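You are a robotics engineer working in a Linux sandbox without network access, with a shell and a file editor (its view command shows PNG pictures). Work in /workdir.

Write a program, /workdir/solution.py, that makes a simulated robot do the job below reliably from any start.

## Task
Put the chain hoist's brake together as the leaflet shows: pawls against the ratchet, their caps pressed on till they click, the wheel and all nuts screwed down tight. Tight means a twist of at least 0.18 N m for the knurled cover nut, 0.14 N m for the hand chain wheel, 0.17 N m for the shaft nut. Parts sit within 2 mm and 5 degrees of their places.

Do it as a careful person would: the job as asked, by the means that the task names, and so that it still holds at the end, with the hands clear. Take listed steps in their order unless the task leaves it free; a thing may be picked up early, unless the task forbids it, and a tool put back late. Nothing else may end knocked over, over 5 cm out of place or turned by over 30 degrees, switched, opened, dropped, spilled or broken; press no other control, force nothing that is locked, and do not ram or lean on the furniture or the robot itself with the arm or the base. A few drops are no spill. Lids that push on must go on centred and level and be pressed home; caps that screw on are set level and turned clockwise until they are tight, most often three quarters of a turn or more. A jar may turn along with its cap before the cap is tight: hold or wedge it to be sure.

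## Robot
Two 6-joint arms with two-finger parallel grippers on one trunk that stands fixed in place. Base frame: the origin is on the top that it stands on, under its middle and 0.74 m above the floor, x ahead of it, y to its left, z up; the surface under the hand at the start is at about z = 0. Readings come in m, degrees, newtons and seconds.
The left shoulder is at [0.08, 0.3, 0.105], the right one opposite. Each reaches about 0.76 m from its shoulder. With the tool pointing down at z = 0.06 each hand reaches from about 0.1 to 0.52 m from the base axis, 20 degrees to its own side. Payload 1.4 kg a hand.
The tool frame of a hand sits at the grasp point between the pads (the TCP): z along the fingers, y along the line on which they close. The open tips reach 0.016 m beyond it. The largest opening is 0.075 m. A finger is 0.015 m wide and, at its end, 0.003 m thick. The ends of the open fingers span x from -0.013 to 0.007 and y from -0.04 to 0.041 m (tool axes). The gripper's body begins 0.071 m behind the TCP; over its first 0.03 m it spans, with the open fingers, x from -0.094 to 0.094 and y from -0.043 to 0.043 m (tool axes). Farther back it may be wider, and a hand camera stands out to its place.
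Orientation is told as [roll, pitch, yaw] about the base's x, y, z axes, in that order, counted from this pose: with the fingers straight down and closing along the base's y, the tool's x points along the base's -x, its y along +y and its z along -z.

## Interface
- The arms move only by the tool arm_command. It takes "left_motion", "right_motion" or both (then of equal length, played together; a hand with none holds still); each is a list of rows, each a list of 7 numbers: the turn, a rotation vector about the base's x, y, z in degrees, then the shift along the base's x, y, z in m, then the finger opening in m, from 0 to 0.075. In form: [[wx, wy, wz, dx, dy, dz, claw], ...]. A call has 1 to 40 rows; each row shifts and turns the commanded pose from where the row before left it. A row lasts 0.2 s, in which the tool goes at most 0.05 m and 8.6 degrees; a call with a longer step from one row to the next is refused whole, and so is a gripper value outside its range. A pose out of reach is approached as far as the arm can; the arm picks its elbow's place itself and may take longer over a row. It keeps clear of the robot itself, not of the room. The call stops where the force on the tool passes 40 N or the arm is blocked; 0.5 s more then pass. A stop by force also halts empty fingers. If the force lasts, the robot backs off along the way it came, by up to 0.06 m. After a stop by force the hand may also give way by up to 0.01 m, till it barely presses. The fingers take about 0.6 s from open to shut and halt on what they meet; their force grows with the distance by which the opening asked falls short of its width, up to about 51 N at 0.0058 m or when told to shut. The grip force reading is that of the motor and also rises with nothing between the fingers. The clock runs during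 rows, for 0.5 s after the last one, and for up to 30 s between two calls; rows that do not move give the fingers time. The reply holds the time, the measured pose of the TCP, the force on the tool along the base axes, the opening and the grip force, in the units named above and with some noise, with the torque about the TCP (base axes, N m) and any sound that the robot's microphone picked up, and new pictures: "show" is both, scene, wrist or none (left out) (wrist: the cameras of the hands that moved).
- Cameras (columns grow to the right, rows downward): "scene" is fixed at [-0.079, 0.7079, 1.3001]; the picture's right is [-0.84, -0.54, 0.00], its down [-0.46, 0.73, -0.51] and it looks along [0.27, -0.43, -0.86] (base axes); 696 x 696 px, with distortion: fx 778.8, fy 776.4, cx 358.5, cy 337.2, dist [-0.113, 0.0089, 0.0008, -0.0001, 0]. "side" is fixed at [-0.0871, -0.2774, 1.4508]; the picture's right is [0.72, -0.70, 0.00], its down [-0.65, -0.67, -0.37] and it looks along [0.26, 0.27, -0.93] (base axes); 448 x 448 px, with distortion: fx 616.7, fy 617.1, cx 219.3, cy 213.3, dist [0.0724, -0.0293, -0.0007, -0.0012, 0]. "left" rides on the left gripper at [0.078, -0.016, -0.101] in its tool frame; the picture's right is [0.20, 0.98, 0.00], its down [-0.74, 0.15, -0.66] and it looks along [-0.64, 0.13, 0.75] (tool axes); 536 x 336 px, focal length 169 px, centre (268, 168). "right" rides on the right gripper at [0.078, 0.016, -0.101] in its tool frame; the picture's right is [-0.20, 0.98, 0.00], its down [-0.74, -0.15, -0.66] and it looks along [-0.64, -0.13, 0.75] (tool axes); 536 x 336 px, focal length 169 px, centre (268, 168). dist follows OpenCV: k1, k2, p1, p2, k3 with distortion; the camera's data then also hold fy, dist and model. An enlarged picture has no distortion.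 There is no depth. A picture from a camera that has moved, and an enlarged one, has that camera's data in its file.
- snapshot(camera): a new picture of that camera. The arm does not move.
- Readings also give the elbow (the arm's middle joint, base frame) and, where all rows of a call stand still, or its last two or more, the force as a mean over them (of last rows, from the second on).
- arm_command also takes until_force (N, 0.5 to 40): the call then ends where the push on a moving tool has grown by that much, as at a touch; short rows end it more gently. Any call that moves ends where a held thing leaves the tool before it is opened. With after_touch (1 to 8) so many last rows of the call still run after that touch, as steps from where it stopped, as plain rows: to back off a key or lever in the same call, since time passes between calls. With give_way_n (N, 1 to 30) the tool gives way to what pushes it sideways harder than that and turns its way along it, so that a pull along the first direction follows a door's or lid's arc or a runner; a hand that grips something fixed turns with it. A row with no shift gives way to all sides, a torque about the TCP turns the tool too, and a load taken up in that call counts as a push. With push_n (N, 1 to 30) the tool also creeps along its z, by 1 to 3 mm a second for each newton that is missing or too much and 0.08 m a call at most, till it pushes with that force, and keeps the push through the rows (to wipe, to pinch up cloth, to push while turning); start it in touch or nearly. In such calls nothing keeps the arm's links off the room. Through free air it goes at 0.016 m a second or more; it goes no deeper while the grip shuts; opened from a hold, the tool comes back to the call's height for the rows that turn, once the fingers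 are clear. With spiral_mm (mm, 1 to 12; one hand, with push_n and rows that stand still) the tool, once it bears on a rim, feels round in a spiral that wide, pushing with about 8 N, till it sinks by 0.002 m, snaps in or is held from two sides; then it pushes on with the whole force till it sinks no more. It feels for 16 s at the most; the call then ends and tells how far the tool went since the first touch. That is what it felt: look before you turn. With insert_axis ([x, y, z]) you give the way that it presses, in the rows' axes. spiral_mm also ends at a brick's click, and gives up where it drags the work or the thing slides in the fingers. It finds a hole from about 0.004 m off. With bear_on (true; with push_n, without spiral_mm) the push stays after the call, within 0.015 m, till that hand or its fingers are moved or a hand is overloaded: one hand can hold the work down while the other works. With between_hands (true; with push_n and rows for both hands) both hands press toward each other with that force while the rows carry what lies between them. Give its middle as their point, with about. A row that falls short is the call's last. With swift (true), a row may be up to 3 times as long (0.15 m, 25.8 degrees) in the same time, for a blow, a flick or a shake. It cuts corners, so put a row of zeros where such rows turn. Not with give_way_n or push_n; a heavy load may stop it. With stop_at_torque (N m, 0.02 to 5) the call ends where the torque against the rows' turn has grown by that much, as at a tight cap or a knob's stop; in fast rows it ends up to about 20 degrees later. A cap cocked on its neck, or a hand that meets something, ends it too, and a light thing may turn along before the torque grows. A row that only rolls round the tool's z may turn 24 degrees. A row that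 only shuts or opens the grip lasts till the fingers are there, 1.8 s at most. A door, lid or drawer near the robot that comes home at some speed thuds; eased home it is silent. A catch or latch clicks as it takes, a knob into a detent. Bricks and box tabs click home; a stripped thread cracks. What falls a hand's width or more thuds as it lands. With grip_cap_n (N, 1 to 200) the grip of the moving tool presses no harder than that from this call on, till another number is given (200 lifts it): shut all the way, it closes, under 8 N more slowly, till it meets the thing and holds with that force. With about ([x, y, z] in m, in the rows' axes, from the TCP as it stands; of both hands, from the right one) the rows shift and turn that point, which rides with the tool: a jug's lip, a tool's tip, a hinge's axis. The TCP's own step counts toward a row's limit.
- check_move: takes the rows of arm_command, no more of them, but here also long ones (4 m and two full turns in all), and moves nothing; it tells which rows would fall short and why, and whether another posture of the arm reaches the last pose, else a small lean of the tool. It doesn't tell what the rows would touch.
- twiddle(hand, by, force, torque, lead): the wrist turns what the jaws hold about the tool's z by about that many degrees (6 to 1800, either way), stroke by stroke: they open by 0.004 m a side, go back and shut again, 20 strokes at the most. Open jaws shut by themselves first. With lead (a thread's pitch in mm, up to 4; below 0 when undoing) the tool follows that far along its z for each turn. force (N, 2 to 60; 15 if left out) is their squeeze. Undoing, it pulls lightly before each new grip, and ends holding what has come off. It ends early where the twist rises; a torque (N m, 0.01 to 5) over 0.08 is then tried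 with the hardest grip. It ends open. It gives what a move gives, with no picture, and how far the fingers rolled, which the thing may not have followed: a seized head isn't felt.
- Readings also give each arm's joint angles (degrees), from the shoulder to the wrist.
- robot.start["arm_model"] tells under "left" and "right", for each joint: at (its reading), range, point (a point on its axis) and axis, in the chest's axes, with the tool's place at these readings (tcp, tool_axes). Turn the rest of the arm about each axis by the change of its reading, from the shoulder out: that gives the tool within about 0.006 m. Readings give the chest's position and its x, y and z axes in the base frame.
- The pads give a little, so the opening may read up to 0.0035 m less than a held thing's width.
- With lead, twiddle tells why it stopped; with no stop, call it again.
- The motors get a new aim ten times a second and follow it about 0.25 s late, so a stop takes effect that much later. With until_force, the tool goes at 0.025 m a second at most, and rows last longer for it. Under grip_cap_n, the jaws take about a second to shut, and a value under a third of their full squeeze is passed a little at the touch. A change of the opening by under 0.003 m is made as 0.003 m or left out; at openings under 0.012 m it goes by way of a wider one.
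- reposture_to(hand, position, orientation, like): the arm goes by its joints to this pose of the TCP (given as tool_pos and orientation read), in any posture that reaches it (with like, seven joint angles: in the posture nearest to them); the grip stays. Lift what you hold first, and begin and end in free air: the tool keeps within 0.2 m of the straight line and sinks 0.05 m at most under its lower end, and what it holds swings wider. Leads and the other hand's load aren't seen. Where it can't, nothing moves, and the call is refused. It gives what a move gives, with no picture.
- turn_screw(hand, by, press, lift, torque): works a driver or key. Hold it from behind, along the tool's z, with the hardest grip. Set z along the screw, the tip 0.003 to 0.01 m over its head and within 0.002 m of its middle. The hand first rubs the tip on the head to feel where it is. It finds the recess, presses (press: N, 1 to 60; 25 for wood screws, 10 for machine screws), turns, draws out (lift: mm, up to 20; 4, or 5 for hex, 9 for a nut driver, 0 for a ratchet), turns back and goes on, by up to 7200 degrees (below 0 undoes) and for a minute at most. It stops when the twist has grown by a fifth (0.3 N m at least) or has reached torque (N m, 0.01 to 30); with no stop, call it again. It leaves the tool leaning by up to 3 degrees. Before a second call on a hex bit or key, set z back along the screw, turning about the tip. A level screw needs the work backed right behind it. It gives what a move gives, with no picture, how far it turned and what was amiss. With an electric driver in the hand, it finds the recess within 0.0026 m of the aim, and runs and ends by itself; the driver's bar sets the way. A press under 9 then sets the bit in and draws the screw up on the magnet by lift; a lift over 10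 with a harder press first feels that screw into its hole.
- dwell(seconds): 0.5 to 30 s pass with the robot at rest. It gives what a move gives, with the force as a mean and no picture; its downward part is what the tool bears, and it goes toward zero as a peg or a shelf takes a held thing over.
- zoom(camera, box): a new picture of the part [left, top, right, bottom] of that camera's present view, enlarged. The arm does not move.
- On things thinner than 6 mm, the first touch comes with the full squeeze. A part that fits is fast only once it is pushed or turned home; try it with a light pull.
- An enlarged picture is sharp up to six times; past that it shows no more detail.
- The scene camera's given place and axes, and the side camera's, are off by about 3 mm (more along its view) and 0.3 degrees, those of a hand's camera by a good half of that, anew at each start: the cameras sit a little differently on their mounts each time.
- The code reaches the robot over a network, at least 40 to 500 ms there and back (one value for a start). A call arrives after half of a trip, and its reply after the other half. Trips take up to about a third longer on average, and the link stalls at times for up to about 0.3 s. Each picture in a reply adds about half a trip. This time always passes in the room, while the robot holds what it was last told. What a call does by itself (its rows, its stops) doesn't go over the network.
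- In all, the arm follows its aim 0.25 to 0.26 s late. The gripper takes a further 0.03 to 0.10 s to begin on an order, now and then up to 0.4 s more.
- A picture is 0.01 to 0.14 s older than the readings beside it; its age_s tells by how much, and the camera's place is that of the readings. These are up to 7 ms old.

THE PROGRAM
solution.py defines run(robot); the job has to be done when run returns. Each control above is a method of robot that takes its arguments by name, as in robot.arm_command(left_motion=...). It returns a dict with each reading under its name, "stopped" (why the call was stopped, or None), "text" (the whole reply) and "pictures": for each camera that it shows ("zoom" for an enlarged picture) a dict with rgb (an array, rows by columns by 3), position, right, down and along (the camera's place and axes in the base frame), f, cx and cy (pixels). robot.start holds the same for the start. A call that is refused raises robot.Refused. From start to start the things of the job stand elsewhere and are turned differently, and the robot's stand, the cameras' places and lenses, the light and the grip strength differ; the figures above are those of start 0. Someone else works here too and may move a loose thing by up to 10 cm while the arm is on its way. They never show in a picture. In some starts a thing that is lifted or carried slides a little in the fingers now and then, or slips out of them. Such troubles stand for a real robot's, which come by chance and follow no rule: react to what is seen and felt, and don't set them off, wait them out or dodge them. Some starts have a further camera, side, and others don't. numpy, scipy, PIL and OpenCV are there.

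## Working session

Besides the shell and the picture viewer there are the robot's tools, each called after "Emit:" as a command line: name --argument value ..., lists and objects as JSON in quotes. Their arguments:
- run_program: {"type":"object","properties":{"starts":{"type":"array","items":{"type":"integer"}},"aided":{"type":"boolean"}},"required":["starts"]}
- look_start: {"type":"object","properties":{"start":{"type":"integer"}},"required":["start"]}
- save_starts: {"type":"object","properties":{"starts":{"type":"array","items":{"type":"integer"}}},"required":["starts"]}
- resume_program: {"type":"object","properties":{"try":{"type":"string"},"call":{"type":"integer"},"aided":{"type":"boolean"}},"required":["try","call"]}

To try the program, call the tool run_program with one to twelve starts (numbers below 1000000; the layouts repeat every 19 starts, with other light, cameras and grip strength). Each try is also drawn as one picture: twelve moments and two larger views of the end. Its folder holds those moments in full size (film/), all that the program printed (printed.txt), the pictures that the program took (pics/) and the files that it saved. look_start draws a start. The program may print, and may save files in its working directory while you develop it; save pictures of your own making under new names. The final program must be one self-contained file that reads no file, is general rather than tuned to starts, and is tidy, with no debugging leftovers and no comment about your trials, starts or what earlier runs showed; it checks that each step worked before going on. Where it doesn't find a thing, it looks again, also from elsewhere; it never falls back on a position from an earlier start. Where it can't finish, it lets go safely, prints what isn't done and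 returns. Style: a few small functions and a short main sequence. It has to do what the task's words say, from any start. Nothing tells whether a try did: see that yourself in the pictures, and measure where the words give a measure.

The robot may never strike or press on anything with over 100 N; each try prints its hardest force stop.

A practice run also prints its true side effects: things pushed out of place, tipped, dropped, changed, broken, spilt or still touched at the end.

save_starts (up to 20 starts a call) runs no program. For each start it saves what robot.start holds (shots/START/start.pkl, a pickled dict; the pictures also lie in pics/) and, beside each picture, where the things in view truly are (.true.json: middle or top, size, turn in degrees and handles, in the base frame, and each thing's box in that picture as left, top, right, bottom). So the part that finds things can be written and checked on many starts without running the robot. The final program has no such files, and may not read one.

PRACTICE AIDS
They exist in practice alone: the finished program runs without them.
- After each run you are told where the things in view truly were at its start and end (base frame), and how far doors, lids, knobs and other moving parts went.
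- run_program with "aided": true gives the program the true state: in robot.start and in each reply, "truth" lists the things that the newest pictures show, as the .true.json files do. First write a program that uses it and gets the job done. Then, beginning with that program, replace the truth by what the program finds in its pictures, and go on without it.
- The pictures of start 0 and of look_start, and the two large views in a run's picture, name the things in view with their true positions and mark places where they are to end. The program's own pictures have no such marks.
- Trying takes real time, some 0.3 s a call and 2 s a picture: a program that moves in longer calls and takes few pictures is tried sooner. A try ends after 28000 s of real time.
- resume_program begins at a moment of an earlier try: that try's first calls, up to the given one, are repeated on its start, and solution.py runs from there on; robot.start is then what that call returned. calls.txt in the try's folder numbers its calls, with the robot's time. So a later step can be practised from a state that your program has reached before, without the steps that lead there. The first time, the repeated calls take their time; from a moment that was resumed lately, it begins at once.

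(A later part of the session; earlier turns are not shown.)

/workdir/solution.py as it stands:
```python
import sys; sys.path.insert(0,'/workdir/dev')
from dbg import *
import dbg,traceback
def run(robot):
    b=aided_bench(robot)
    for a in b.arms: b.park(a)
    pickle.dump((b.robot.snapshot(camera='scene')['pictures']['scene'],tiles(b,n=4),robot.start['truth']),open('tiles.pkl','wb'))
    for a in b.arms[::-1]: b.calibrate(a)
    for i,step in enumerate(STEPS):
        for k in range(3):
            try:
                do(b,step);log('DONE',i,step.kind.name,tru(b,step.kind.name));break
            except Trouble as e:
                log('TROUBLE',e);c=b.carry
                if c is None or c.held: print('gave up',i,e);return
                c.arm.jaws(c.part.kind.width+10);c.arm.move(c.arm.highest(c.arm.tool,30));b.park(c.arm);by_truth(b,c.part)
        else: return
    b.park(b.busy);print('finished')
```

```bash
cd /workdir; grep -v "path\|gauge\|held\|sight\|creep\|grip" runs/028_start4/dev.txt | awk '/stroke True/{n++; if(n%6!=1) next} {print}' | cut -c1-175; tail -12 runs/028_start1/dev.txt | cut -c1-150; tail -7 runs/028_start1/moves.txt | cut -c1-250
```

```text
1 0 fingers True
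2 0 fingers True
32 40.1 FETCH brake hub right 1.6 tilt 25
64 80.0 aligned [ 0.12 -0.18 -0.08  0.27  0.03 75.55] right w 20.6 None
97 112.2 DONE 0 brake hub [([0.36, -0.15, 0.094], -109.0, 0, [0.085, 0.103])]
98 112.2 FETCH friction disc right 1.8 tilt 25
126 143.7 aligned [-0.16 -0.12  0.09  0.34  0.02 68.95] right w 49.3 None
148 182.4 aligned [ 0.19  0.29 -0.23  0.22  0.88 68.83] right w 49.3 None
166 215.2 DONE 1 friction disc [([0.361, -0.149, 0.093], -113.0, 0, [0.091, 0.094])]
167 215.2 FETCH bronze bush right 2.3 tilt 25
188 239.6 aligned [ 0.12 -0.13 -0.09  0.37  0.6  65.67] right w 29.4 None
206 256.5 DONE 2 bronze bush [([0.36, -0.15, 0.097], -109.0, 0, [0.094, 0.1])]
207 256.5 FETCH ratchet ring right 1.7 tilt 25
234 287.6 aligned [ 0.03 -0.26 -0.02 -0.42 -0.43 66.12] right w 55.9 None
250 302.6 DONE 3 ratchet ring [([0.36, -0.149, 0.097], -113.0, 0, [0.094, 0.1])]
251 302.6 FETCH friction disc right 2.4 tilt 25
269 321.9 TROUBLE the right arm does not get to where it is sent
273 332.0 by_truth [{'name': 'friction disc', 'centre': [0.248, 0.217, 0.023], 'size': [0.052, 0.052, 0.003], 'yaw': -65.0, 'tilt': 0, 'foot_top_z': [0.021, 0.024]}]
274 332.0 FETCH friction disc right 2.5 tilt 25
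304 367.1 aligned [ 0.03  0.26  0.08  0.06  0.06 59.91] right w 50.7 None
319 381.9 DONE 4 friction disc [([0.36, -0.149, 0.102], -120.0, 0, [0.1, 0.103]), ([0.361, -0.149, 0.093], -113.0, 0, [0.091, 0.094])]
320 381.9 FETCH pawl right 4.3 tilt 15
333 399.9 TROUBLE the pawl is not in the hand
337 404.6 by_truth [{'name': 'pawl', 'centre': [0.227, -0.332, 0.004], 'size': [0.032, 0.034, 0.008], 'yaw': -106.0, 'tilt': 0, 'foot_top_z': [0.0, 0.008]}]
338 404.6 FETCH pawl right 4.1 tilt 25
367 438.2 aligned [ 0.18  0.01  0.02  0.53 -0.71 18.66] right w 15.3 None
383 468.8 aligned [ 0.01  0.13  0.14 -0.32 -0.92 18.97] right w 15.1 None
395 483.4 DONE 5 pawl [([0.398, -0.143, 0.097], 91.0, 7, [0.09, 0.103])]
397 491.0 FETCH pawl left 4.1 tilt 35
427 524.3 aligned [-0.02  0.    0.08  0.31 -0.44 18.99] left w 16.3 None
440 552.9 DONE 6 pawl [([0.322, -0.156, 0.097], -84.0, 7, [0.09, 0.103]), ([0.398, -0.143, 0.097], 91.0, 7, [0.09, 0.103])]
442 560.5 FETCH pawl cap right 1.8 tilt 25
467 584.7 aligned [ 0.19 -0.08 -0.22  0.55  0.38  9.93] right w 13.7 None
486 622.5 pressed 26 [ 0.09 -1.59  3.54] heard: snap
489 624.0 DONE 7 pawl cap [([0.407, -0.15, 0.107], -100.0, 0, [0.102, 0.113])]
490 624.0 FETCH pawl cap right 2.1 tilt 20
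509 645.8 aligned [-0.04  0.01 -0.01  0.39  0.35 10.1 ] right w 13.9 None
527 666.2 pressed 26 [-0.27 -0.63  4.82] heard: snap
530 667.6 DONE 8 pawl cap [([0.313, -0.15, 0.107], -59.0, 0, [0.102, 0.113]), ([0.407, -0.15, 0.107], -100.0, 0, [0.102, 0.113])]
531 667.6 FETCH hand chain wheel right 3.8 tilt 35
559 699.0 aligned [-0.16  0.12  0.06 -0.08  0.05 57.26] right w 29.8 None
573 728.0 aligned [ 0.08  0.06 -0.18  0.5   0.19 56.09] right w 29.8 None
589 758.7 aligned [ 0.04 -0.06 -0.03  0.02 -1.08 56.25] right w 29.8 None
607 790.9 aligned [-0.04 -0.11 -0.09  0.09  0.02 56.15] right w 29.8 None
618 828.6 stroke True [  -0.04    0.1  -119.73   -1.12   -0.53   10.2 ] [0.01, -0.08, 0.02] right w 29.8 None
619 830.0 pulled 1.3 [-1.3, -4.8, -10.0] right w 29.8 None
646 897.4 stroke True [   0.36    0.26 -119.31    0.93   -1.54    4.02] [0.04, 0.0, 0.11] right w 29.7 None
659 927.5 stroke False [-0.5  -0.56 -1.78 -1.03 -0.25  0.23] [0.03, -0.16, 0.09] right w 30.0 stopped in row 3 (right hand): the torque grew by the amount asked; th
663 931.6 stroke False [ 0.31 -0.52 -1.6  -0.58  1.65 -0.91] [0.0, -0.04, -0.01] right w 30.0 stopped in row 2 (right hand): the torque grew by the amount asked; th
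668 934.9 DONE 9 hand chain wheel [([0.36, -0.15, 0.123], -1.0, 0, [0.104, 0.143])]
669 934.9 FETCH check washer right 2.0 tilt 25
696 962.5 aligned [-0.11  0.13  0.04 -0.37 -0.35 16.34] right w 22.9 None
707 972.8 DONE 10 check washer [([0.36, -0.149, 0.146], -129.0, 0, [0.144, 0.148])]
708 972.8 FETCH shaft nut right 5.9 tilt 25
734 1000.5 aligned [ 0.02 -0.17 -0.14  0.53  0.74 12.22] right w 22.9 None
738 1009.9 pulled 1.1 [-3.0, -3.9, -12.3] right w 22.9 None
753 1044.2 stroke True [  -0.47   -0.2  -119.44    0.1    -0.25    7.11] [0.24, -0.13, 0.06] right w 22.9 None
777 1107.5 stroke True [  -0.68    0.39 -119.56   -0.75   -0.08    3.07] [0.14, 0.11, 0.08] right w 22.9 None
803 1172.8 stroke True [  -0.51   -0.36 -119.6    -0.19   -0.12    0.5 ] [-0.06, 0.08, 0.1] right w 22.9 None
812 1194.4 stroke False [ -0.07  -0.04 -97.23   0.27  -0.09  -0.14] [-0.08, 0.05, -0.14] right w 22.9 stopped in row 18 (right hand): the torque grew by the amount asked; t
817 1200.9 stroke False [  0.09   0.13 -37.41   0.82  -1.11   0.16] [0.08, 0.02, 0.0] right w 22.9 stopped in row 4 (right hand): the torque grew by the amount asked; th
822 1204.0 DONE 11 shaft nut [([0.36, -0.15, 0.153], -158.0, 0, [0.148, 0.159])]
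823 1204.0 FETCH wheel guard right 3.0 tilt 25
851 1240.1 aligned [ 0.02  0.26  0.07 -0.23  0.55 13.52] right w 53.9 None
864 1251.3 DONE 12 wheel guard [([0.36, -0.15, 0.156], -90.0, 0, [0.147, 0.164])]
865 1251.3 FETCH knurled cover nut right 3.9 tilt 35
900 1289.1 aligned [ 0.19 -0.27  0.   -0.42 -0.3  10.63] right w 25.3 None
904 1298.5 pulled 3.4 [-1.4, -2.7, -3.2] right w 25.3 None
912 1307.3 aligned [-0.17  0.14  0.02 -0.75 -0.16 10.9 ] right w 25.3 None
916 1316.4 pulled 3.6 [-0.8, -2.7, -2.6] right w 25.3 None
928 1328.9 aligned [-0.2  -0.09 -0.13 -1.59 -1.36  9.91] right w 25.2 None
931 1337.4 pulled 3.1 [-1.1, -1.5, -3.9] right w 25.0 None
937 1344.4 aligned [ 0.57 -0.58 -0.22  0.35  0.87 11.47] right w 25.0 None
941 1353.8 pulled 4.2 [-1.6, -2.4, -3.2] right w 25.0 None
949 1362.8 aligned [ 0.24 -0.33  0.16 -0.17  0.62 10.73] right w 25.0 None
952 1370.8 stroke True [  -0.9     0.64 -119.7    -1.77    0.18    8.99] [0.19, -0.09, 0.08] right w 25.0 None
953 1372.2 pulled 1.1 [-0.2, -6.8, -12.4] right w 25.0 None
980 1438.9 stroke True [  -0.51   -0.14 -119.48   -2.03    0.15    4.85] [0.03, -0.09, 0.06] right w 25.0 None
1006 1504.1 stroke True [  -0.21   -0.13 -118.85   -1.05    0.81    2.8 ] [-0.1, 0.1, 0.05] right w 25.2 None
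1032 1565.6 stroke False [-0.08  0.   -5.82  0.7  -0.73  0.48] [0.06, -0.09, -0.15] right w 25.0 stopped in row 3 (right hand): the torque grew by the amount asked; th
1036 1569.8 stroke False [-0.94  0.45 -6.51  1.25 -1.34  0.77] [0.05, 0.07, 0.05] right w 25.0 stopped in row 3 (right hand): the torque grew by the amount asked; th
1041 1573.2 DONE 13 knurled cover nut [([0.36, -0.08, 0.171], 139.0, 0, [0.164, 0.177])]
1042 1573.2 FETCH knurled cover nut right 4.1 tilt 30
1068 1605.7 aligned [ 0.04  0.21  0.3  -0.71 -0.24 11.44] right w 25.8 None
1071 1613.9 stroke True [  -1.79    0.72 -120.1    -3.49   -0.29    9.31] [0.02, 0.0, 0.1] right w 25.8 None
1072 1615.1 pulled 1.9 [-1.1, -0.9, -2.1] right w 25.8 None
1077 1623.0 TROUBLE the knurled cover nut is not on its thread
1081 1630.1 by_truth [{'name': 'knurled cover nut', 'centre': [0.427, -0.326, 0.007], 'size': [0.027, 0.027, 0.013], 'yaw': 45.0, 'tilt': 0, 'foot_top_z': [0.0, 0.013]}]
1082 1630.1 FETCH knurled cover nut right 3.7 tilt 30
1112 1662.4 aligned [ 0.07 -0.07  0.2   0.32  0.31 11.52] right w 25.0 None
1116 1672.0 pulled 1.1 [-4.4, -2.0, -11.6] right w 25.0 None
1139 1728.1 stroke True [  -0.11   -0.51 -119.28   -0.09   -0.16    6.08] [0.14, -0.21, 0.05] right w 25.0 None
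1165 1792.8 stroke True [  -0.23   -0.47 -119.28   -0.15   -0.15    2.99] [-0.03, -0.13, 0.08] right w 25.0 None
1190 1857.3 stroke True [  -0.82   -0.26 -119.46   -0.74   -0.76   -0.66] [-0.01, -0.04, 0.04] right w 25.0 None
1194 1864.5 stroke False [-0.38 -0.4  -9.57  0.35 -0.65 -1.28] [0.08, -0.11, -0.18] right w 25.0 stopped in row 3 (right hand): the torque grew by the amount asked; th
1198 1868.9 stroke False [ -0.48   0.44 -10.07   1.19  -0.91   0.26] [0.09, 0.15, 0.07] right w 25.2 stopped in row 3 (right hand): the torque grew by the amount asked; th
1203 1872.3 DONE 14 knurled cover nut [([0.36, -0.08, 0.171], 141.0, 0, [0.164, 0.177]), ([0.36, -0.22, 0.171], 116.0, 0, [0.164, 0.177])]
393 426.9 sight left 0.79 [ 0.09  0.05 -0.07 -1.54 -0.22 -0.11] [167.6  -81.2   -0.11]
403 437.6 grip left w 14.0 None
405 438.8 held left 0.82 [ 0.73  0.28  0.   -0.06  0.17  0.23] [166.29 -81.65  25.71]
405 438.8 path 24 top 201 pitch 160
407 442.4 held left 0.79 [ 0.2   0.03 -0.   -0.09  0.18  0.1 ] [406.94 149.52 117.78]
416 449.6 gauge left 0.54 [-0.09 -0.03 -0.07  0.56  0.43  0.68] [360.56 150.43 120.68]
421 453.4 gauge left 0.54 [-0.06 -0.18  0.1   0.18 -0.38  0.39] [360.18 149.62 120.39]
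421 453.4 aligned [ 0.02  0.16  0.17 -0.02 -0.42  9.74] left w 14.0 None
422 455.0 creep [ 0.2  -0.26  5.  ] [3.8, -1.3, 0.3]
423 456.2 creep [ 0.31 -0.43  0.35] [3.5, -1.1, 3.2]
424 457.0 creep [ 0.42 -0.62 -0.  ] [3.0, -1.4, 6.0]
438 472.0 pressed 26 [ 0.27 -0.87  3.91] 
443 476.9 l 1 [-0.3, 0.4, -0.5, 1.2, 1.0, 5.3] 0.0 {} -> [410.6, 159.2, 134.0] F [-3.0, 0.7, -2.2] M [0.04, -0.02, 0.03] w 0.0 38.7 
444 477.9 l 2 [0.2, -0.6, 0.4, -1.1, -1.5, -4.9] 0.0 {} -> [409.0, 158.3, 128.5] F [3.9, -0.8, 2.4] M [0.0, 0.05, -0.04] w 0.0 39.0 
445 478.6 l 1 [-0.5, 0.5, -0.1, 1.4, 0.4, 6.0] 0.0 {} -> [411.1, 158.4, 135.4] F [-0.3, -0.4, -1.0] M [0.03, 0.0, 0.02] w 0.0 38.5 
446 479.6 l 2 [0.2, -0.6, 0.4, -1.1, -1.5, -4.9] 0.0 {} -> [409.0, 157.2, 130.2] F [3.8, -0.3, 2.0] M [-0.01, 0.0, -0.01] w 0.0 38.5 
447 480.4 l 1 [-0.1, 0.6, -0.4, 1.2, 1.4, 4.5] 0.0 {} -> [410.7, 157.8, 133.9] F [-5.5, 1.6, -2.6] M [0.01, -0.06, 0.05] w 0.0 38.1 
448 481.4 l 2 [0.2, -0.6, 0.4, -1.1, -1.5, -4.9] 0.0 {} -> [409.0, 156.6, 129.6] F [0.0, 1.3, -0.8] M [-0.01, 0.04, -0.05] w 0.0 38.9 
449 482.5 l 3 [0.1, 0.0, -0.0, 0.1, 0.2, -5.0] 0.0 {} -> [409.6, 157.0, 125.4] F [0.0, 0.3, 0.8] M [0.04, 0.04, 0.0] w 0.0 38.5 
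```

View /workdir/runs/028_start4/film.png

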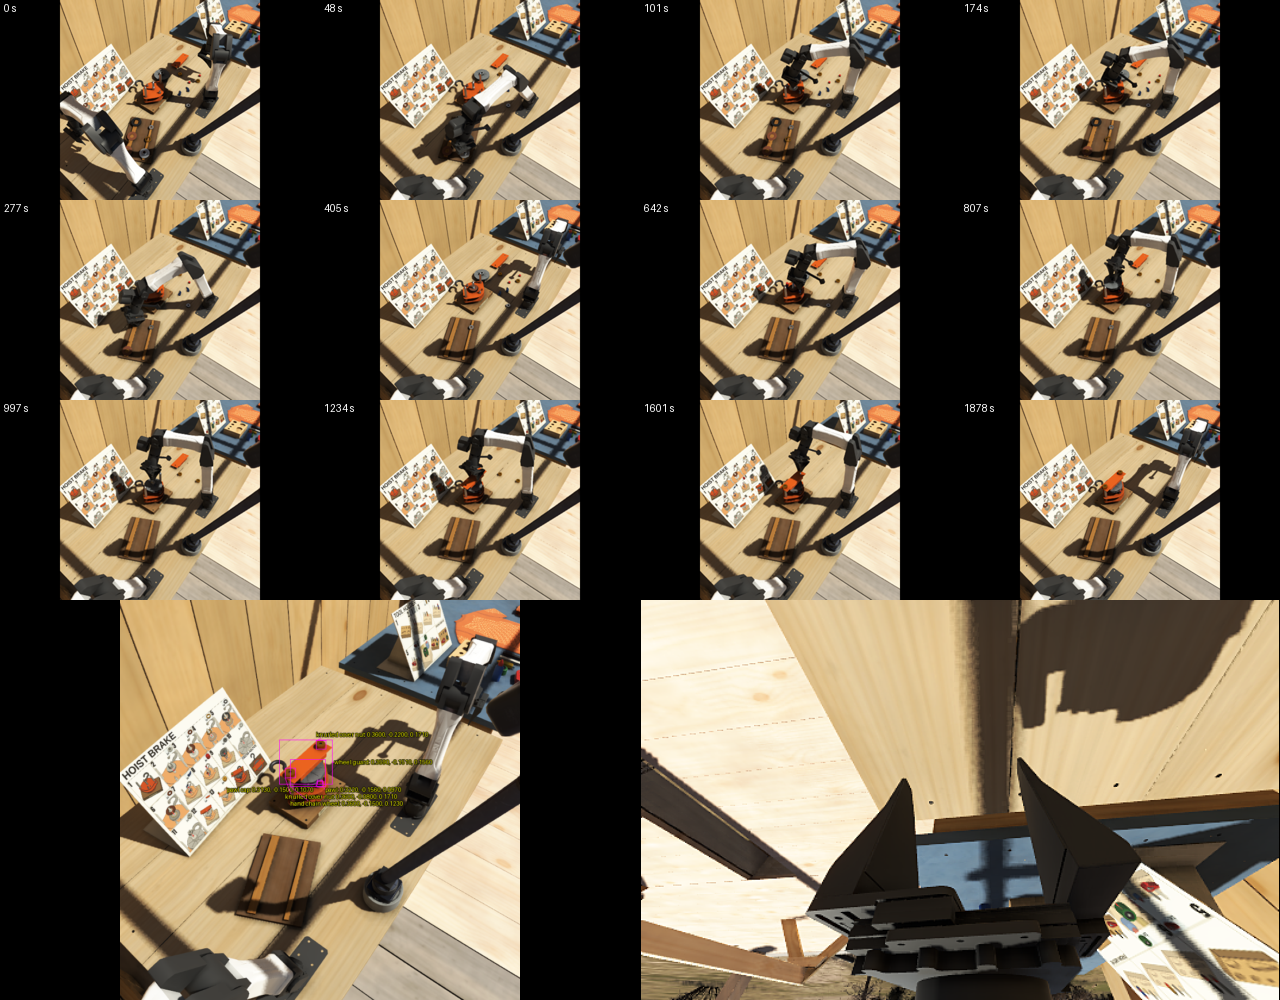

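```bash
cd /workdir; stat -c '%y %n' runs/028_start4/tiles.pkl runs/028_start4/dev.txt; R=runs/028_start4; sel(){ awk -v a=$2 -v b=$3 '($1>=a && $1<=b)' $1 | sed 's/\[0.0, 0.0, 0.0, 0.0, 0.0, 0.0\]//; s/.insert_axis.*-1\]//; s/ M \[[^]]*\]//' | cut -c1-${4:-170}; }; sel $R/moves.txt 264 269; echo; sel $R/dev.txt 320 333;sel $R/moves.txt 331 333; echo; sel $R/dev.txt 559 618 | grep -v gauge | awk '/creep/{n++; if(n%2) next} {print}'; grep spiral $R/moves.txt | sed 's/.*spiral_mm//; s/.insert_axis.*-1\]//; s/ M \[[^]]*\]//'| cut -c1-190; echo; grep push_n runs/028_start1/moves.txt | tail -1 | cut -c1-250
```

```text
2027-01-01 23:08:52.935548168 +0000 runs/028_start4/tiles.pkl
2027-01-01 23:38:33.751623280 +0000 runs/028_start4/dev.txt
264 317.1 r 1 [-0.4, 0.6, 0.5, 3.1, -2.6, 0.2] 64.0 {} -> [246.4, 222.8, 64.5] F [-3.7, -6.7, -1.9] w 63.9 0.1 
265 318.2 r 2 [0.3, -0.4, -0.4, -3.1, 1.6, -3.4] 64.0 {} -> [243.1, 221.6, 56.7] F [4.4, 9.8, 1.0] w 63.9 0.1 
266 319.0 r 1 [-0.2, 0.4, 0.2, 2.5, -0.6, 4.9] 64.0 {} -> [246.3, 222.5, 65.1] F [-3.7, -8.4, -1.7] w 63.9 0.0 
267 320.0 r 2 [0.3, -0.4, -0.4, -3.1, 1.6, -3.4] 64.0 {} -> [242.7, 222.7, 61.1] F [-1.2, -4.7, -0.5] w 63.9 0.0 
268 320.8 r 1 [-0.5, 0.5, 0.5, 2.9, -1.8, 0.4] 64.0 {} -> [244.6, 223.0, 61.7] F [-3.4, -7.8, -1.9] w 63.9 0.0 
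269 321.9 r 2 [0.3, -0.4, -0.4, -3.1, 1.6, -3.4] 64.0 {} -> [243.0, 222.1, 54.9] F [3.9, 9.5, 0.0] w 63.9 0.0 

320 381.9 FETCH pawl right 4.3 tilt 15
320 381.9 path 37 top 211 pitch 171
322 388.0 sight right 0.8 [ 0.03  0.11  0.08  1.65 -0.78  0.73] [ 217.46 -332.12    0.73]
328 393.8 sight right 0.8 [ 0.02  0.01  0.33 -0.13 -0.05  0.84] [ 217.45 -332.24    0.84]
332 398.4 grip right w 15.4 None
333 399.9 TROUBLE the pawl is not in the hand
331 397.4 r 3 [0.2, 0.1, 0.1, -0.5, 0.1, -11.2] 29.6 {} -> [215.3, -328.7, 19.1] F [-0.7, 1.6, 5.0] w 29.5 0.0 
332 398.4 r 1  0.0 {} -> [216.1, -327.9, 18.9] F [-1.6, -0.8, 6.3] w 15.4 51.9 
333 399.9 r 3 [-0.0, -0.0, -0.0, 0.3, -0.1, 30.1] 0.0 {} -> [216.3, -327.6, 47.2] F [0.4, 0.7, -2.0] w 0.0 40.2 stopped in row 3 (right hand): the held thing left the too

559 699.0 aligned [-0.16  0.12  0.06 -0.08  0.05 57.26] right w 29.8 None
561 701.5 creep [-1.19 -0.36 49.98] [1.2, -0.6, -2.9]
563 703.7 creep [-0.29 -0.22 44.17] [2.5, -0.3, -1.5]
565 705.7 creep [-0.77 -0.54 39.91] [2.5, -0.9, 6.7]
568 723.8 held right 0.65 [-1.28  0.1   0.27 -0.1  -0.68 -0.1 ] [ 358.05 -151.98  163.93]
573 728.0 aligned [ 0.08  0.06 -0.18  0.5   0.19 56.09] right w 29.8 None
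575 730.4 creep [-0.49  0.38 48.18] [5.1, -0.6, -0.1]
577 732.8 creep [-0.53  0.56 42.37] [4.7, -2.8, 3.4]
579 734.7 creep [-1.69  0.21 39.75] [3.5, -2.0, 6.9]
582 752.7 held right 0.66 [-3.22 -0.13  0.25  0.09 -2.06 -0.11] [ 355.83 -156.09  159.38]
589 758.7 aligned [ 0.04 -0.06 -0.03  0.02 -1.08 56.25] right w 29.8 None
591 761.1 creep [ 0.56 -0.12 51.68] [2.0, -0.6, -1.5]
593 763.0 creep [ 0.74 -0.35 47.14] [2.7, 0.2, -1.5]
595 765.0 creep [ 0.49 -0.42 41.85] [3.9, -0.3, -1.1]
597 766.9 creep [ 0.36 -0.57 39.84] [2.4, -2.6, 7.1]
600 784.9 held right 0.65 [-3.98  0.57 -0.02 -0.4  -2.46 -0.2 ] [ 362.99 -154.04  163.21]
607 790.9 aligned [-0.04 -0.11 -0.09  0.09  0.02 56.15] right w 29.8 None
609 793.3 creep [-0.42 -0.14 51.05] [-0.3, -0.5, -4.0]
611 795.4 creep [-1.01 -0.24 44.95] [2.4, -0.8, -2.2]
613 797.4 creep [-1.45 -0.28 40.34] [-2.2, 0.0, -4.1]
616 808.2 creep [-0.82  1.98 31.27] [1.7, -4.1, 10.7]
618 828.6 stroke True [  -0.04    0.1  -119.73   -1.12   -0.53   10.2 ] [0.01, -0.08, 0.02] right w 29.8 None
': 2} -> [356.8, -147.7, 111.1] F [-1.5, 0.9, 11.3] w 49.3 51.9 the right tool went since the first touch: [0.0003, -0.0001, -0.0003]
': 3.5} -> [354.9, -146.1, 110.4] F [-4.4, -2.0, 9.5] w 49.2 51.7 the right tool went since the first touch: [0.0, 0.0001, -0.0007]
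': 2} -> [409.7, -146.5, 120.6] F [1.7, 0.4, 11.0] w 15.1 51.9 the right tool went since the first touch: [0.0, 0.0, -0.0001]
': 3.5} -> [408.3, -146.9, 113.4] F [0.5, 0.2, 1.0] w 15.1 52.3 the right tool went since the first touch: [-0.0007, 0.001, -0.0084] stopped in row 3 (right hand): it sank and bears again, o
': 2} -> [303.6, -155.9, 117.5] F [-2.7, 3.3, 11.6] w 16.2 51.7 the left tool went since the first touch: [0.0001, -0.0001, -0.0001]
': 2} -> [404.6, -149.0, 122.8] F [-3.6, -1.3, 10.8] w 13.7 51.9 the right tool went since the first touch: [0.0, 0.0001, 0.0]
': 2} -> [360.4, -152.2, 194.8] F [-2.9, -0.4, 0.6] w 29.8 52.0 the right tool went since the first touch: [0.0003, 0.0, -0.0001]
': 3.5} -> [359.4, -152.8, 194.5] F [2.7, -2.3, 9.3] w 29.8 52.0 the right tool went since the first touch: [-0.0004, -0.0003, -0.0002]
': 2.5} -> [362.0, -152.6, 194.5] F [1.9, -1.3, 5.5] w 29.8 52.3 the right tool went since the first touch: [0.0006, 0.0009, -0.0003]
': 4} -> [359.6, -151.6, 186.9] F [0.8, -0.5, 1.6] w 29.8 52.2 the right tool went since the first touch: [0.0, 0.0022, -0.0078] stopped in row 3 (right hand): it sank and bears again, or is
': 4} -> [360.5, -156.3, 166.1] F [1.8, -1.0, 2.8] w 30.0 52.4 the right tool went since the first touch: [0.0011, -0.0043, -0.0208] stopped in row 3 (right hand): it sank and bears again, o

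438 472.0 l 10 [0.0, 0.0, 0.0, 0.0, 0.0, 0.0] 0.0 {'push_n': 26, 'insert_axis': [0, 0, -1]} -> [409.7, 156.6, 114.9] F [-5.4, 3.2, 26.4] M [-0.22, -0.22, 0.0] w 0.0 38.7 
```

```bash
cd /workdir; ls; wc -l src/*.py dev/dbg.py solution.py; cat src/a_geom.py src/b_models.py
```

```text
dev
mont.py
pics
runs
shots
solution.py
src
start0
tr.py
  123 src/a_geom.py
  181 src/b_models.py
  182 src/c_vision.py
  199 src/d_arm.py
  192 src/e_plan.py
  116 src/f_bench.py
  214 src/g_skills.py
   49 src/i_main.py
   99 dev/dbg.py
   18 solution.py
 1373 total
"""Assembles the brake of a chain hoist. Lengths are in mm, angles in degrees, poses are 4x4 matrices.

Every part is known by a small solid model whose edges are fitted to the pictures. The fixed hoist serves as
the gauge against which each arm's readings are corrected.
"""
import itertools
from dataclasses import dataclass, field

import cv2
import numpy as np
from scipy.spatial import ConvexHull
from scipy.spatial.transform import Rotation

inv = np.linalg.inv
norm = np.linalg.norm
random = np.random.default_rng(0)


class Trouble(Exception):
    """A step that did not work."""


# ---------------------------------------------------------------- poses

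def shift(x=0.0, y=0.0, z=0.0):
    pose = np.tile(np.eye(4), np.broadcast(x, y, z).shape + (1, 1))
    pose[..., 0, 3], pose[..., 1, 3], pose[..., 2, 3] = x, y, z
    return pose


def turn(axis, angle):
    i, j = {"x": (1, 2), "y": (2, 0), "z": (0, 1)}[axis]
    pose = np.tile(np.eye(4), np.shape(angle) + (1, 1))
    pose[..., i, i] = pose[..., j, j] = np.cos(np.radians(angle))
    pose[..., j, i] = np.sin(np.radians(angle))
    pose[..., i, j] = -pose[..., j, i]
    return pose


def twist(step):
    """The pose for a rotation vector followed by a shift."""
    step = np.asarray(step, float)
    pose = shift(*step.T[3:])
    pose[..., :3, :3] = Rotation.from_rotvec(step[..., :3], degrees=True).as_matrix()
    return pose


def untwist(pose):
    return np.concatenate([Rotation.from_matrix(pose[..., :3, :3]).as_rotvec(degrees=True), pose[..., :3, 3]], -1)


def apply(pose, points):
    if pose.ndim == 2:
        return points @ pose[:3, :3].T + pose[:3, 3]
    return points @ pose[..., :3, :3].swapaxes(-1, -2) + pose[..., None, :3, 3]


def difference(start, end):
    """The turn and the shift from one pose to another, in the base's axes."""
    return np.concatenate([untwist(end @ inv(start))[..., :3], end[..., :3, 3] - start[..., :3, 3]], -1)


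def moved(pose, step):
    return shift(*(pose[:3, 3] + step[3:])) @ twist([*step[:3], 0, 0, 0]) @ shift(*-pose[:3, 3]) @ pose


def yaw_of(pose):
    return np.degrees(np.arctan2(pose[1, 0], pose[0, 0]))


def lean_of(pose):
    return np.degrees(np.arccos(np.clip(pose[2, 2], -1, 1)))


def levelled(pose):
    return shift(*pose[:3, 3]) @ turn("z", yaw_of(pose))


def wrapped(angle, period=360):
    return (angle + period / 2) % period - period / 2


# ---------------------------------------------------------------- kinematics

DOWN = np.diag([-1.0, 1, -1, 1])
LOWEST = np.array([-140, -88, 2, -88, -88, -118])
HIGHEST = np.array([140, 118, 175, 88, 88, 118])
UPPER_ARM, FOREARM, WRIST, HAND = 264, (245, 60), 74, (-44, 0, -166.3)


def chain(joints):
    """Frames of shoulder, elbow, wrist, hand and tool, counted from the arm's foot."""
    swing, lift, bend, pitch, lean, roll = np.moveaxis(joints, -1, 0)
    shoulder = shift(z=105) @ turn("z", swing) @ shift(20) @ turn("y", lift)
    elbow = shoulder @ shift(z=UPPER_ARM) @ turn("y", bend - 90)
    wrist = elbow @ shift(FOREARM[0], 0, FOREARM[1]) @ turn("y", pitch - 90)
    hand = wrist @ shift(z=-WRIST) @ turn("x", lean) @ turn("z", roll)
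    return shoulder, elbow, wrist, hand, hand @ shift(*HAND) @ DOWN


def solve(tool):
    """Joint angles for tool poses counted from the arm's foot, nan where they are too far."""
    hand = tool @ DOWN @ shift(*-np.array(HAND))
    x, y, z = np.moveaxis(hand[..., :3, 3], -1, 0)
    swing = np.arctan2(y, x)
    rest = turn("z", -np.degrees(swing)) @ hand
    tip = np.arctan2(rest[..., 0, 2], rest[..., 2, 2])
    lean = -np.arcsin(rest[..., 1, 2].clip(-1, 1))
    roll = np.arctan2(rest[..., 1, 0], rest[..., 1, 1])
    out, up = np.hypot(x, y) - 20 + WRIST * np.sin(tip), z - 105 + WRIST * np.cos(tip)
    fore = np.hypot(*FOREARM)
    cosine = (out ** 2 + up ** 2 - UPPER_ARM ** 2 - fore ** 2) / (2 * UPPER_ARM * fore)
    knee = np.arccos(np.where(np.abs(cosine) <= 1, cosine, np.nan))
    lift = np.arctan2(out, up) - np.arctan2(fore * np.sin(knee), UPPER_ARM + fore * np.cos(knee))
    bend = knee + np.arctan2(FOREARM[1], FOREARM[0])
    return np.degrees(np.stack([swing, lift, bend, np.pi + tip - lift - bend, lean, roll], -1))


def leeway(joints):
    """How far the joints are from their limits."""
    return np.nan_to_num(np.minimum(joints - LOWEST, HIGHEST - joints).min(-1), nan=-90)


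# ---------------------------------------------------------------- models

def circle(radius, x=0, y=0, corners=40, phase=0):
    angle = np.radians(phase + np.arange(corners) * 360 / corners)
    return np.c_[x + radius * np.cos(angle), y + radius * np.sin(angle)]


def rectangle(half_x, half_y, x=0, y=0):
    return np.array([(half_x, -half_y), (half_x, half_y), (-half_x, half_y), (-half_x, -half_y)]) + [x, y]


def hull(*outlines):
    points = np.vstack(outlines)
    return points[ConvexHull(points).vertices]


class Prism:
    """An upright solid with an anticlockwise outline. A clockwise outline is the rim of a hole."""

    def __init__(self, corners, bottom, top, rims=("bottom", "top"), opaque=True):
        self.corners, self.bottom, self.top, self.rims = np.array(corners, float), bottom, top, rims
        sides = np.roll(self.corners, -1, 0) - self.corners
        lengths = norm(sides, axis=1)
        self.along = sides / lengths[:, None]
        self.normals = self.along[:, ::-1] * [1, -1]
        self.hole = (self.corners * self.normals).sum(1) @ lengths < 0
        self.opaque = opaque and not self.hole
        self.sharp = (self.along * np.roll(self.along, 1, 0)).sum(1) < 0.7
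        counts = np.maximum(1, np.round(lengths / 2)).astype(int)
        self.side = np.repeat(np.arange(len(counts)), counts)
        fractions = np.concatenate([(np.arange(n) + 0.5) / n for n in counts])
        self.rim = self.corners[self.side] + sides[self.side] * fractions[:, None]
        self.levels = np.linspace(bottom, top, 2 * max(1, int((top - bottom) / 1.5)) + 1)[1::2]
        walls = ConvexHull(self.corners[::1 if self.sharp.any() or len(counts) < 20 else 2]).equations
        self.planes = np.vstack([np.insert(walls, 2, 0, 1), [0, 0, 1, -top], [0, 0, -1, bottom]])
        self.middle = self.corners.mean(0)
        radii = norm(self.corners - self.middle, axis=1)
        self.radius, self.round = radii.max(), len(radii) >= 12 and np.ptp(radii) < 4

    def edges(self, eye):
        """Points and directions of the edges that face the eye."""
        front = ((eye[:2] - self.corners) * self.normals).sum(1) > 0
        points, along = [np.zeros((0, 3))], [np.zeros((0, 3))]
        for rim, level, open_to_eye in (("top", self.top, eye[2] > self.top),
                                        ("bottom", self.bottom, eye[2] < self.bottom)):
            if rim in self.rims:
                seen = front[self.side] | open_to_eye
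                points.append(np.insert(self.rim[seen], 2, level, 1))
                along.append(np.insert(self.along[self.side][seen], 2, 0, 1))
        if not self.hole and self.top - self.bottom > 1:
            for corner in self.corners[(front != np.roll(front, 1)) | (self.sharp & front)]:
                points.append(np.c_[np.tile(corner, (len(self.levels), 1)), self.levels])
                along.append(np.tile([0.0, 0, 1], (len(self.levels), 1)))
        return np.vstack(points), np.vstack(along)

    def distance(self, points):
        """How far points are from this solid and all that is under it."""
        if self.round:
            beside = norm(points[:, :2] - self.middle, axis=1) - self.radius
        else:
            beside = (points @ self.planes[:-2, :3].T + self.planes[:-2, 3]).max(1)
        above = points[:, 2] - self.top
        return np.hypot(beside.clip(0), above.clip(0)) + np.maximum(beside, above).clip(None, 0)

    def placed(self, pose):
        """This solid after a shift and a turn about the vertical."""
        corners = apply(pose, np.insert(self.corners, 2, 0, 1))[:, :2]
        return Prism(corners, self.bottom + pose[2, 3], self.top + pose[2, 3], self.rims, self.opaque)


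class Wire:
    """A line of edges that is always in view."""
    opaque = False

    def __init__(self, corners, counts):
        corners = np.array(corners, float)
        sides = np.diff(corners, axis=0)
        self.points = np.vstack([np.linspace(a, b, 2 * n + 1)[1::2] for a, b, n in zip(corners, corners[1:], counts)])
        self.along = np.repeat(sides / norm(sides, axis=1)[:, None], counts, 0)

    def edges(self, eye):
        return self.points, self.along


def finger_outlines(width):
    corners = [(6.3, 18.5, -40), (5.7, 7.57, -12.3), (5.7, 2.8, 14.55), (5.7, -0.1, 14.55), (-6.2, -0.1, 14.25),
               (-31.1, 0.4, -15)]
    return [Wire([(x, s * (width / 2 + y), z) for x, y, z in corners], [14, 20, 8, 8, 20]) for s in (1, -1)]


def rod(radius, bottom, top, x=0, y=0, **options):
    return Prism(circle(radius, x, y), bottom, top, **options)


def bore(radius, top, x=0, y=0):
    return Prism(circle(radius, x, y)[::-1], top - 1, top, rims=["top"])


def ring(radius, height, hole):
    return [rod(radius, 0, height), bore(hole, height)]


PLATE = 85
STUD, POST = 47, 70


def hoist_model():
    model = [Prism(hull(circle(64, corners=48), circle(16, 0, POST, 24), circle(16, 0, -POST, 24)), -5, 0),
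             rod(7, 0, 30, rims=["bottom"]), rod(6.5, 30, 59, rims=["top"]), rod(5, 59, 71.5)]
    for s in (1, -1):
        model += [rod(7, 0, 76, y=s * POST), rod(4, 76, 86.6, y=s * POST), rod(2.5, 0, 13.3, s * 44.56, s * 24.97),
                  rod(7, 0, 8, s * STUD), rod(4, 8, 16.7, s * STUD), rod(3, 16.7, 23, s * STUD)]
    return [solid.placed(shift(z=PLATE)) for solid in model]


def pawl_model():
    angle = np.radians(np.linspace(55.5, 317, 30))
    return [Prism([*8.8 * np.c_[np.cos(angle), np.sin(angle)], (20.4, 6.9), (23, 25.4)], 0, 8), bore(4.3, 8)]


def ratchet_model():
    teeth = np.stack([circle(29.4, corners=24), circle(26.5, corners=24, phase=0.5)], 1).reshape(-1, 2)
    return [Prism(teeth, 0, 6), bore(16, 6)]


def hexagon(flats, bottom, top):
    return Prism(circle(flats / np.sqrt(3), corners=6, phase=30), bottom, top)


@dataclass(eq=False)
class Kind:
    """What a part looks like and how it is held: by faces so far apart, about a level, with the tips so high."""
    name: str
    model: list
    width: float
    level: float
    tips: float
    yaws: np.ndarray = field(default_factory=lambda: np.arange(0, 360, 10))
    period: float = 0

    @property
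    def height(self):
        return max(solid.top for solid in self.model)

    @property
    def radius(self):
        return max(norm(solid.corners, axis=1).max() for solid in self.model)


FLATS = np.arange(30, 360, 60)
HOIST = hoist_model()
HOIST_BOARD = [Prism(rectangle(95, 105), 0, 20), Prism(rectangle(60, 35, 115), 0, 62)]
REST = [Prism(rectangle(125, 85), 0, 12), Prism(rectangle(115, 11, y=45), 12, 21),
        Prism(rectangle(115, 6, y=-45), 12, 21)]
HUB = Kind("brake hub", [rod(26, 0, 6), rod(11, 6, 16.2), bore(7.2, 17.8)], 22, 12, 7.5)
DISC = Kind("friction disc", ring(26, 3, 11.4), 52, 1.5, -1.5)
BUSH = Kind("bronze bush", ring(14.9, 6, 11.25), 29.8, 3.5, 0.5)
RATCHET = Kind("ratchet ring", ratchet_model(), 58.5, 3.5, 0.5)
PAWL = Kind("pawl", pawl_model(), 17.6, 5, 1, np.array([43, 30, 17, 223, 210, 197]), 360)
CAP = Kind("pawl cap", [rod(7.45, 0, 10.5, rims=["bottom"]), rod(6.2, 11.9, 12, rims=["top"])], 14.9, 7, 2)
WHEEL = Kind("hand chain wheel", [hexagon(29.8, 25, 39), bore(6.95, 39), Prism(circle(53, corners=12), 22, 25),
                                  Prism(circle(53, corners=12), 11, 14)], 30, 34, 29, FLATS + 60)
WASHER = Kind("check washer", ring(13, 4, 5.2), 26, 2.2, 0)
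SHAFT_NUT = Kind("shaft nut", [hexagon(24, 0, 11), bore(5.25, 11)], 24, 6.5, 1.5, FLATS)
GUARD = Kind("wheel guard", [Prism(rectangle(87.8, 26.85), 14.3, 17), Prism(rectangle(60, 26.85), 0, 14.3, ["bottom"]),
                             bore(4.8, 17, POST), bore(4.8, 17, -POST)], 54, 11, 4, np.array([0, 180]), 180)
COVER_NUT = Kind("knurled cover nut", [rod(13.3, 3, 13), rod(8.9, 0, 3, rims=["bottom"]), bore(4.2, 13)], 26.6, 8.5, 3)


@dataclass(eq=False)
class Part:
    """A part and where it was last seen."""
    kind: Kind
    pose: np.ndarray
    fitted: bool = False
    bad_grips: list = field(default_factory=list)

    def solids(self):
        return [solid.placed(self.pose) for solid in self.kind.model if solid.opaque]
```

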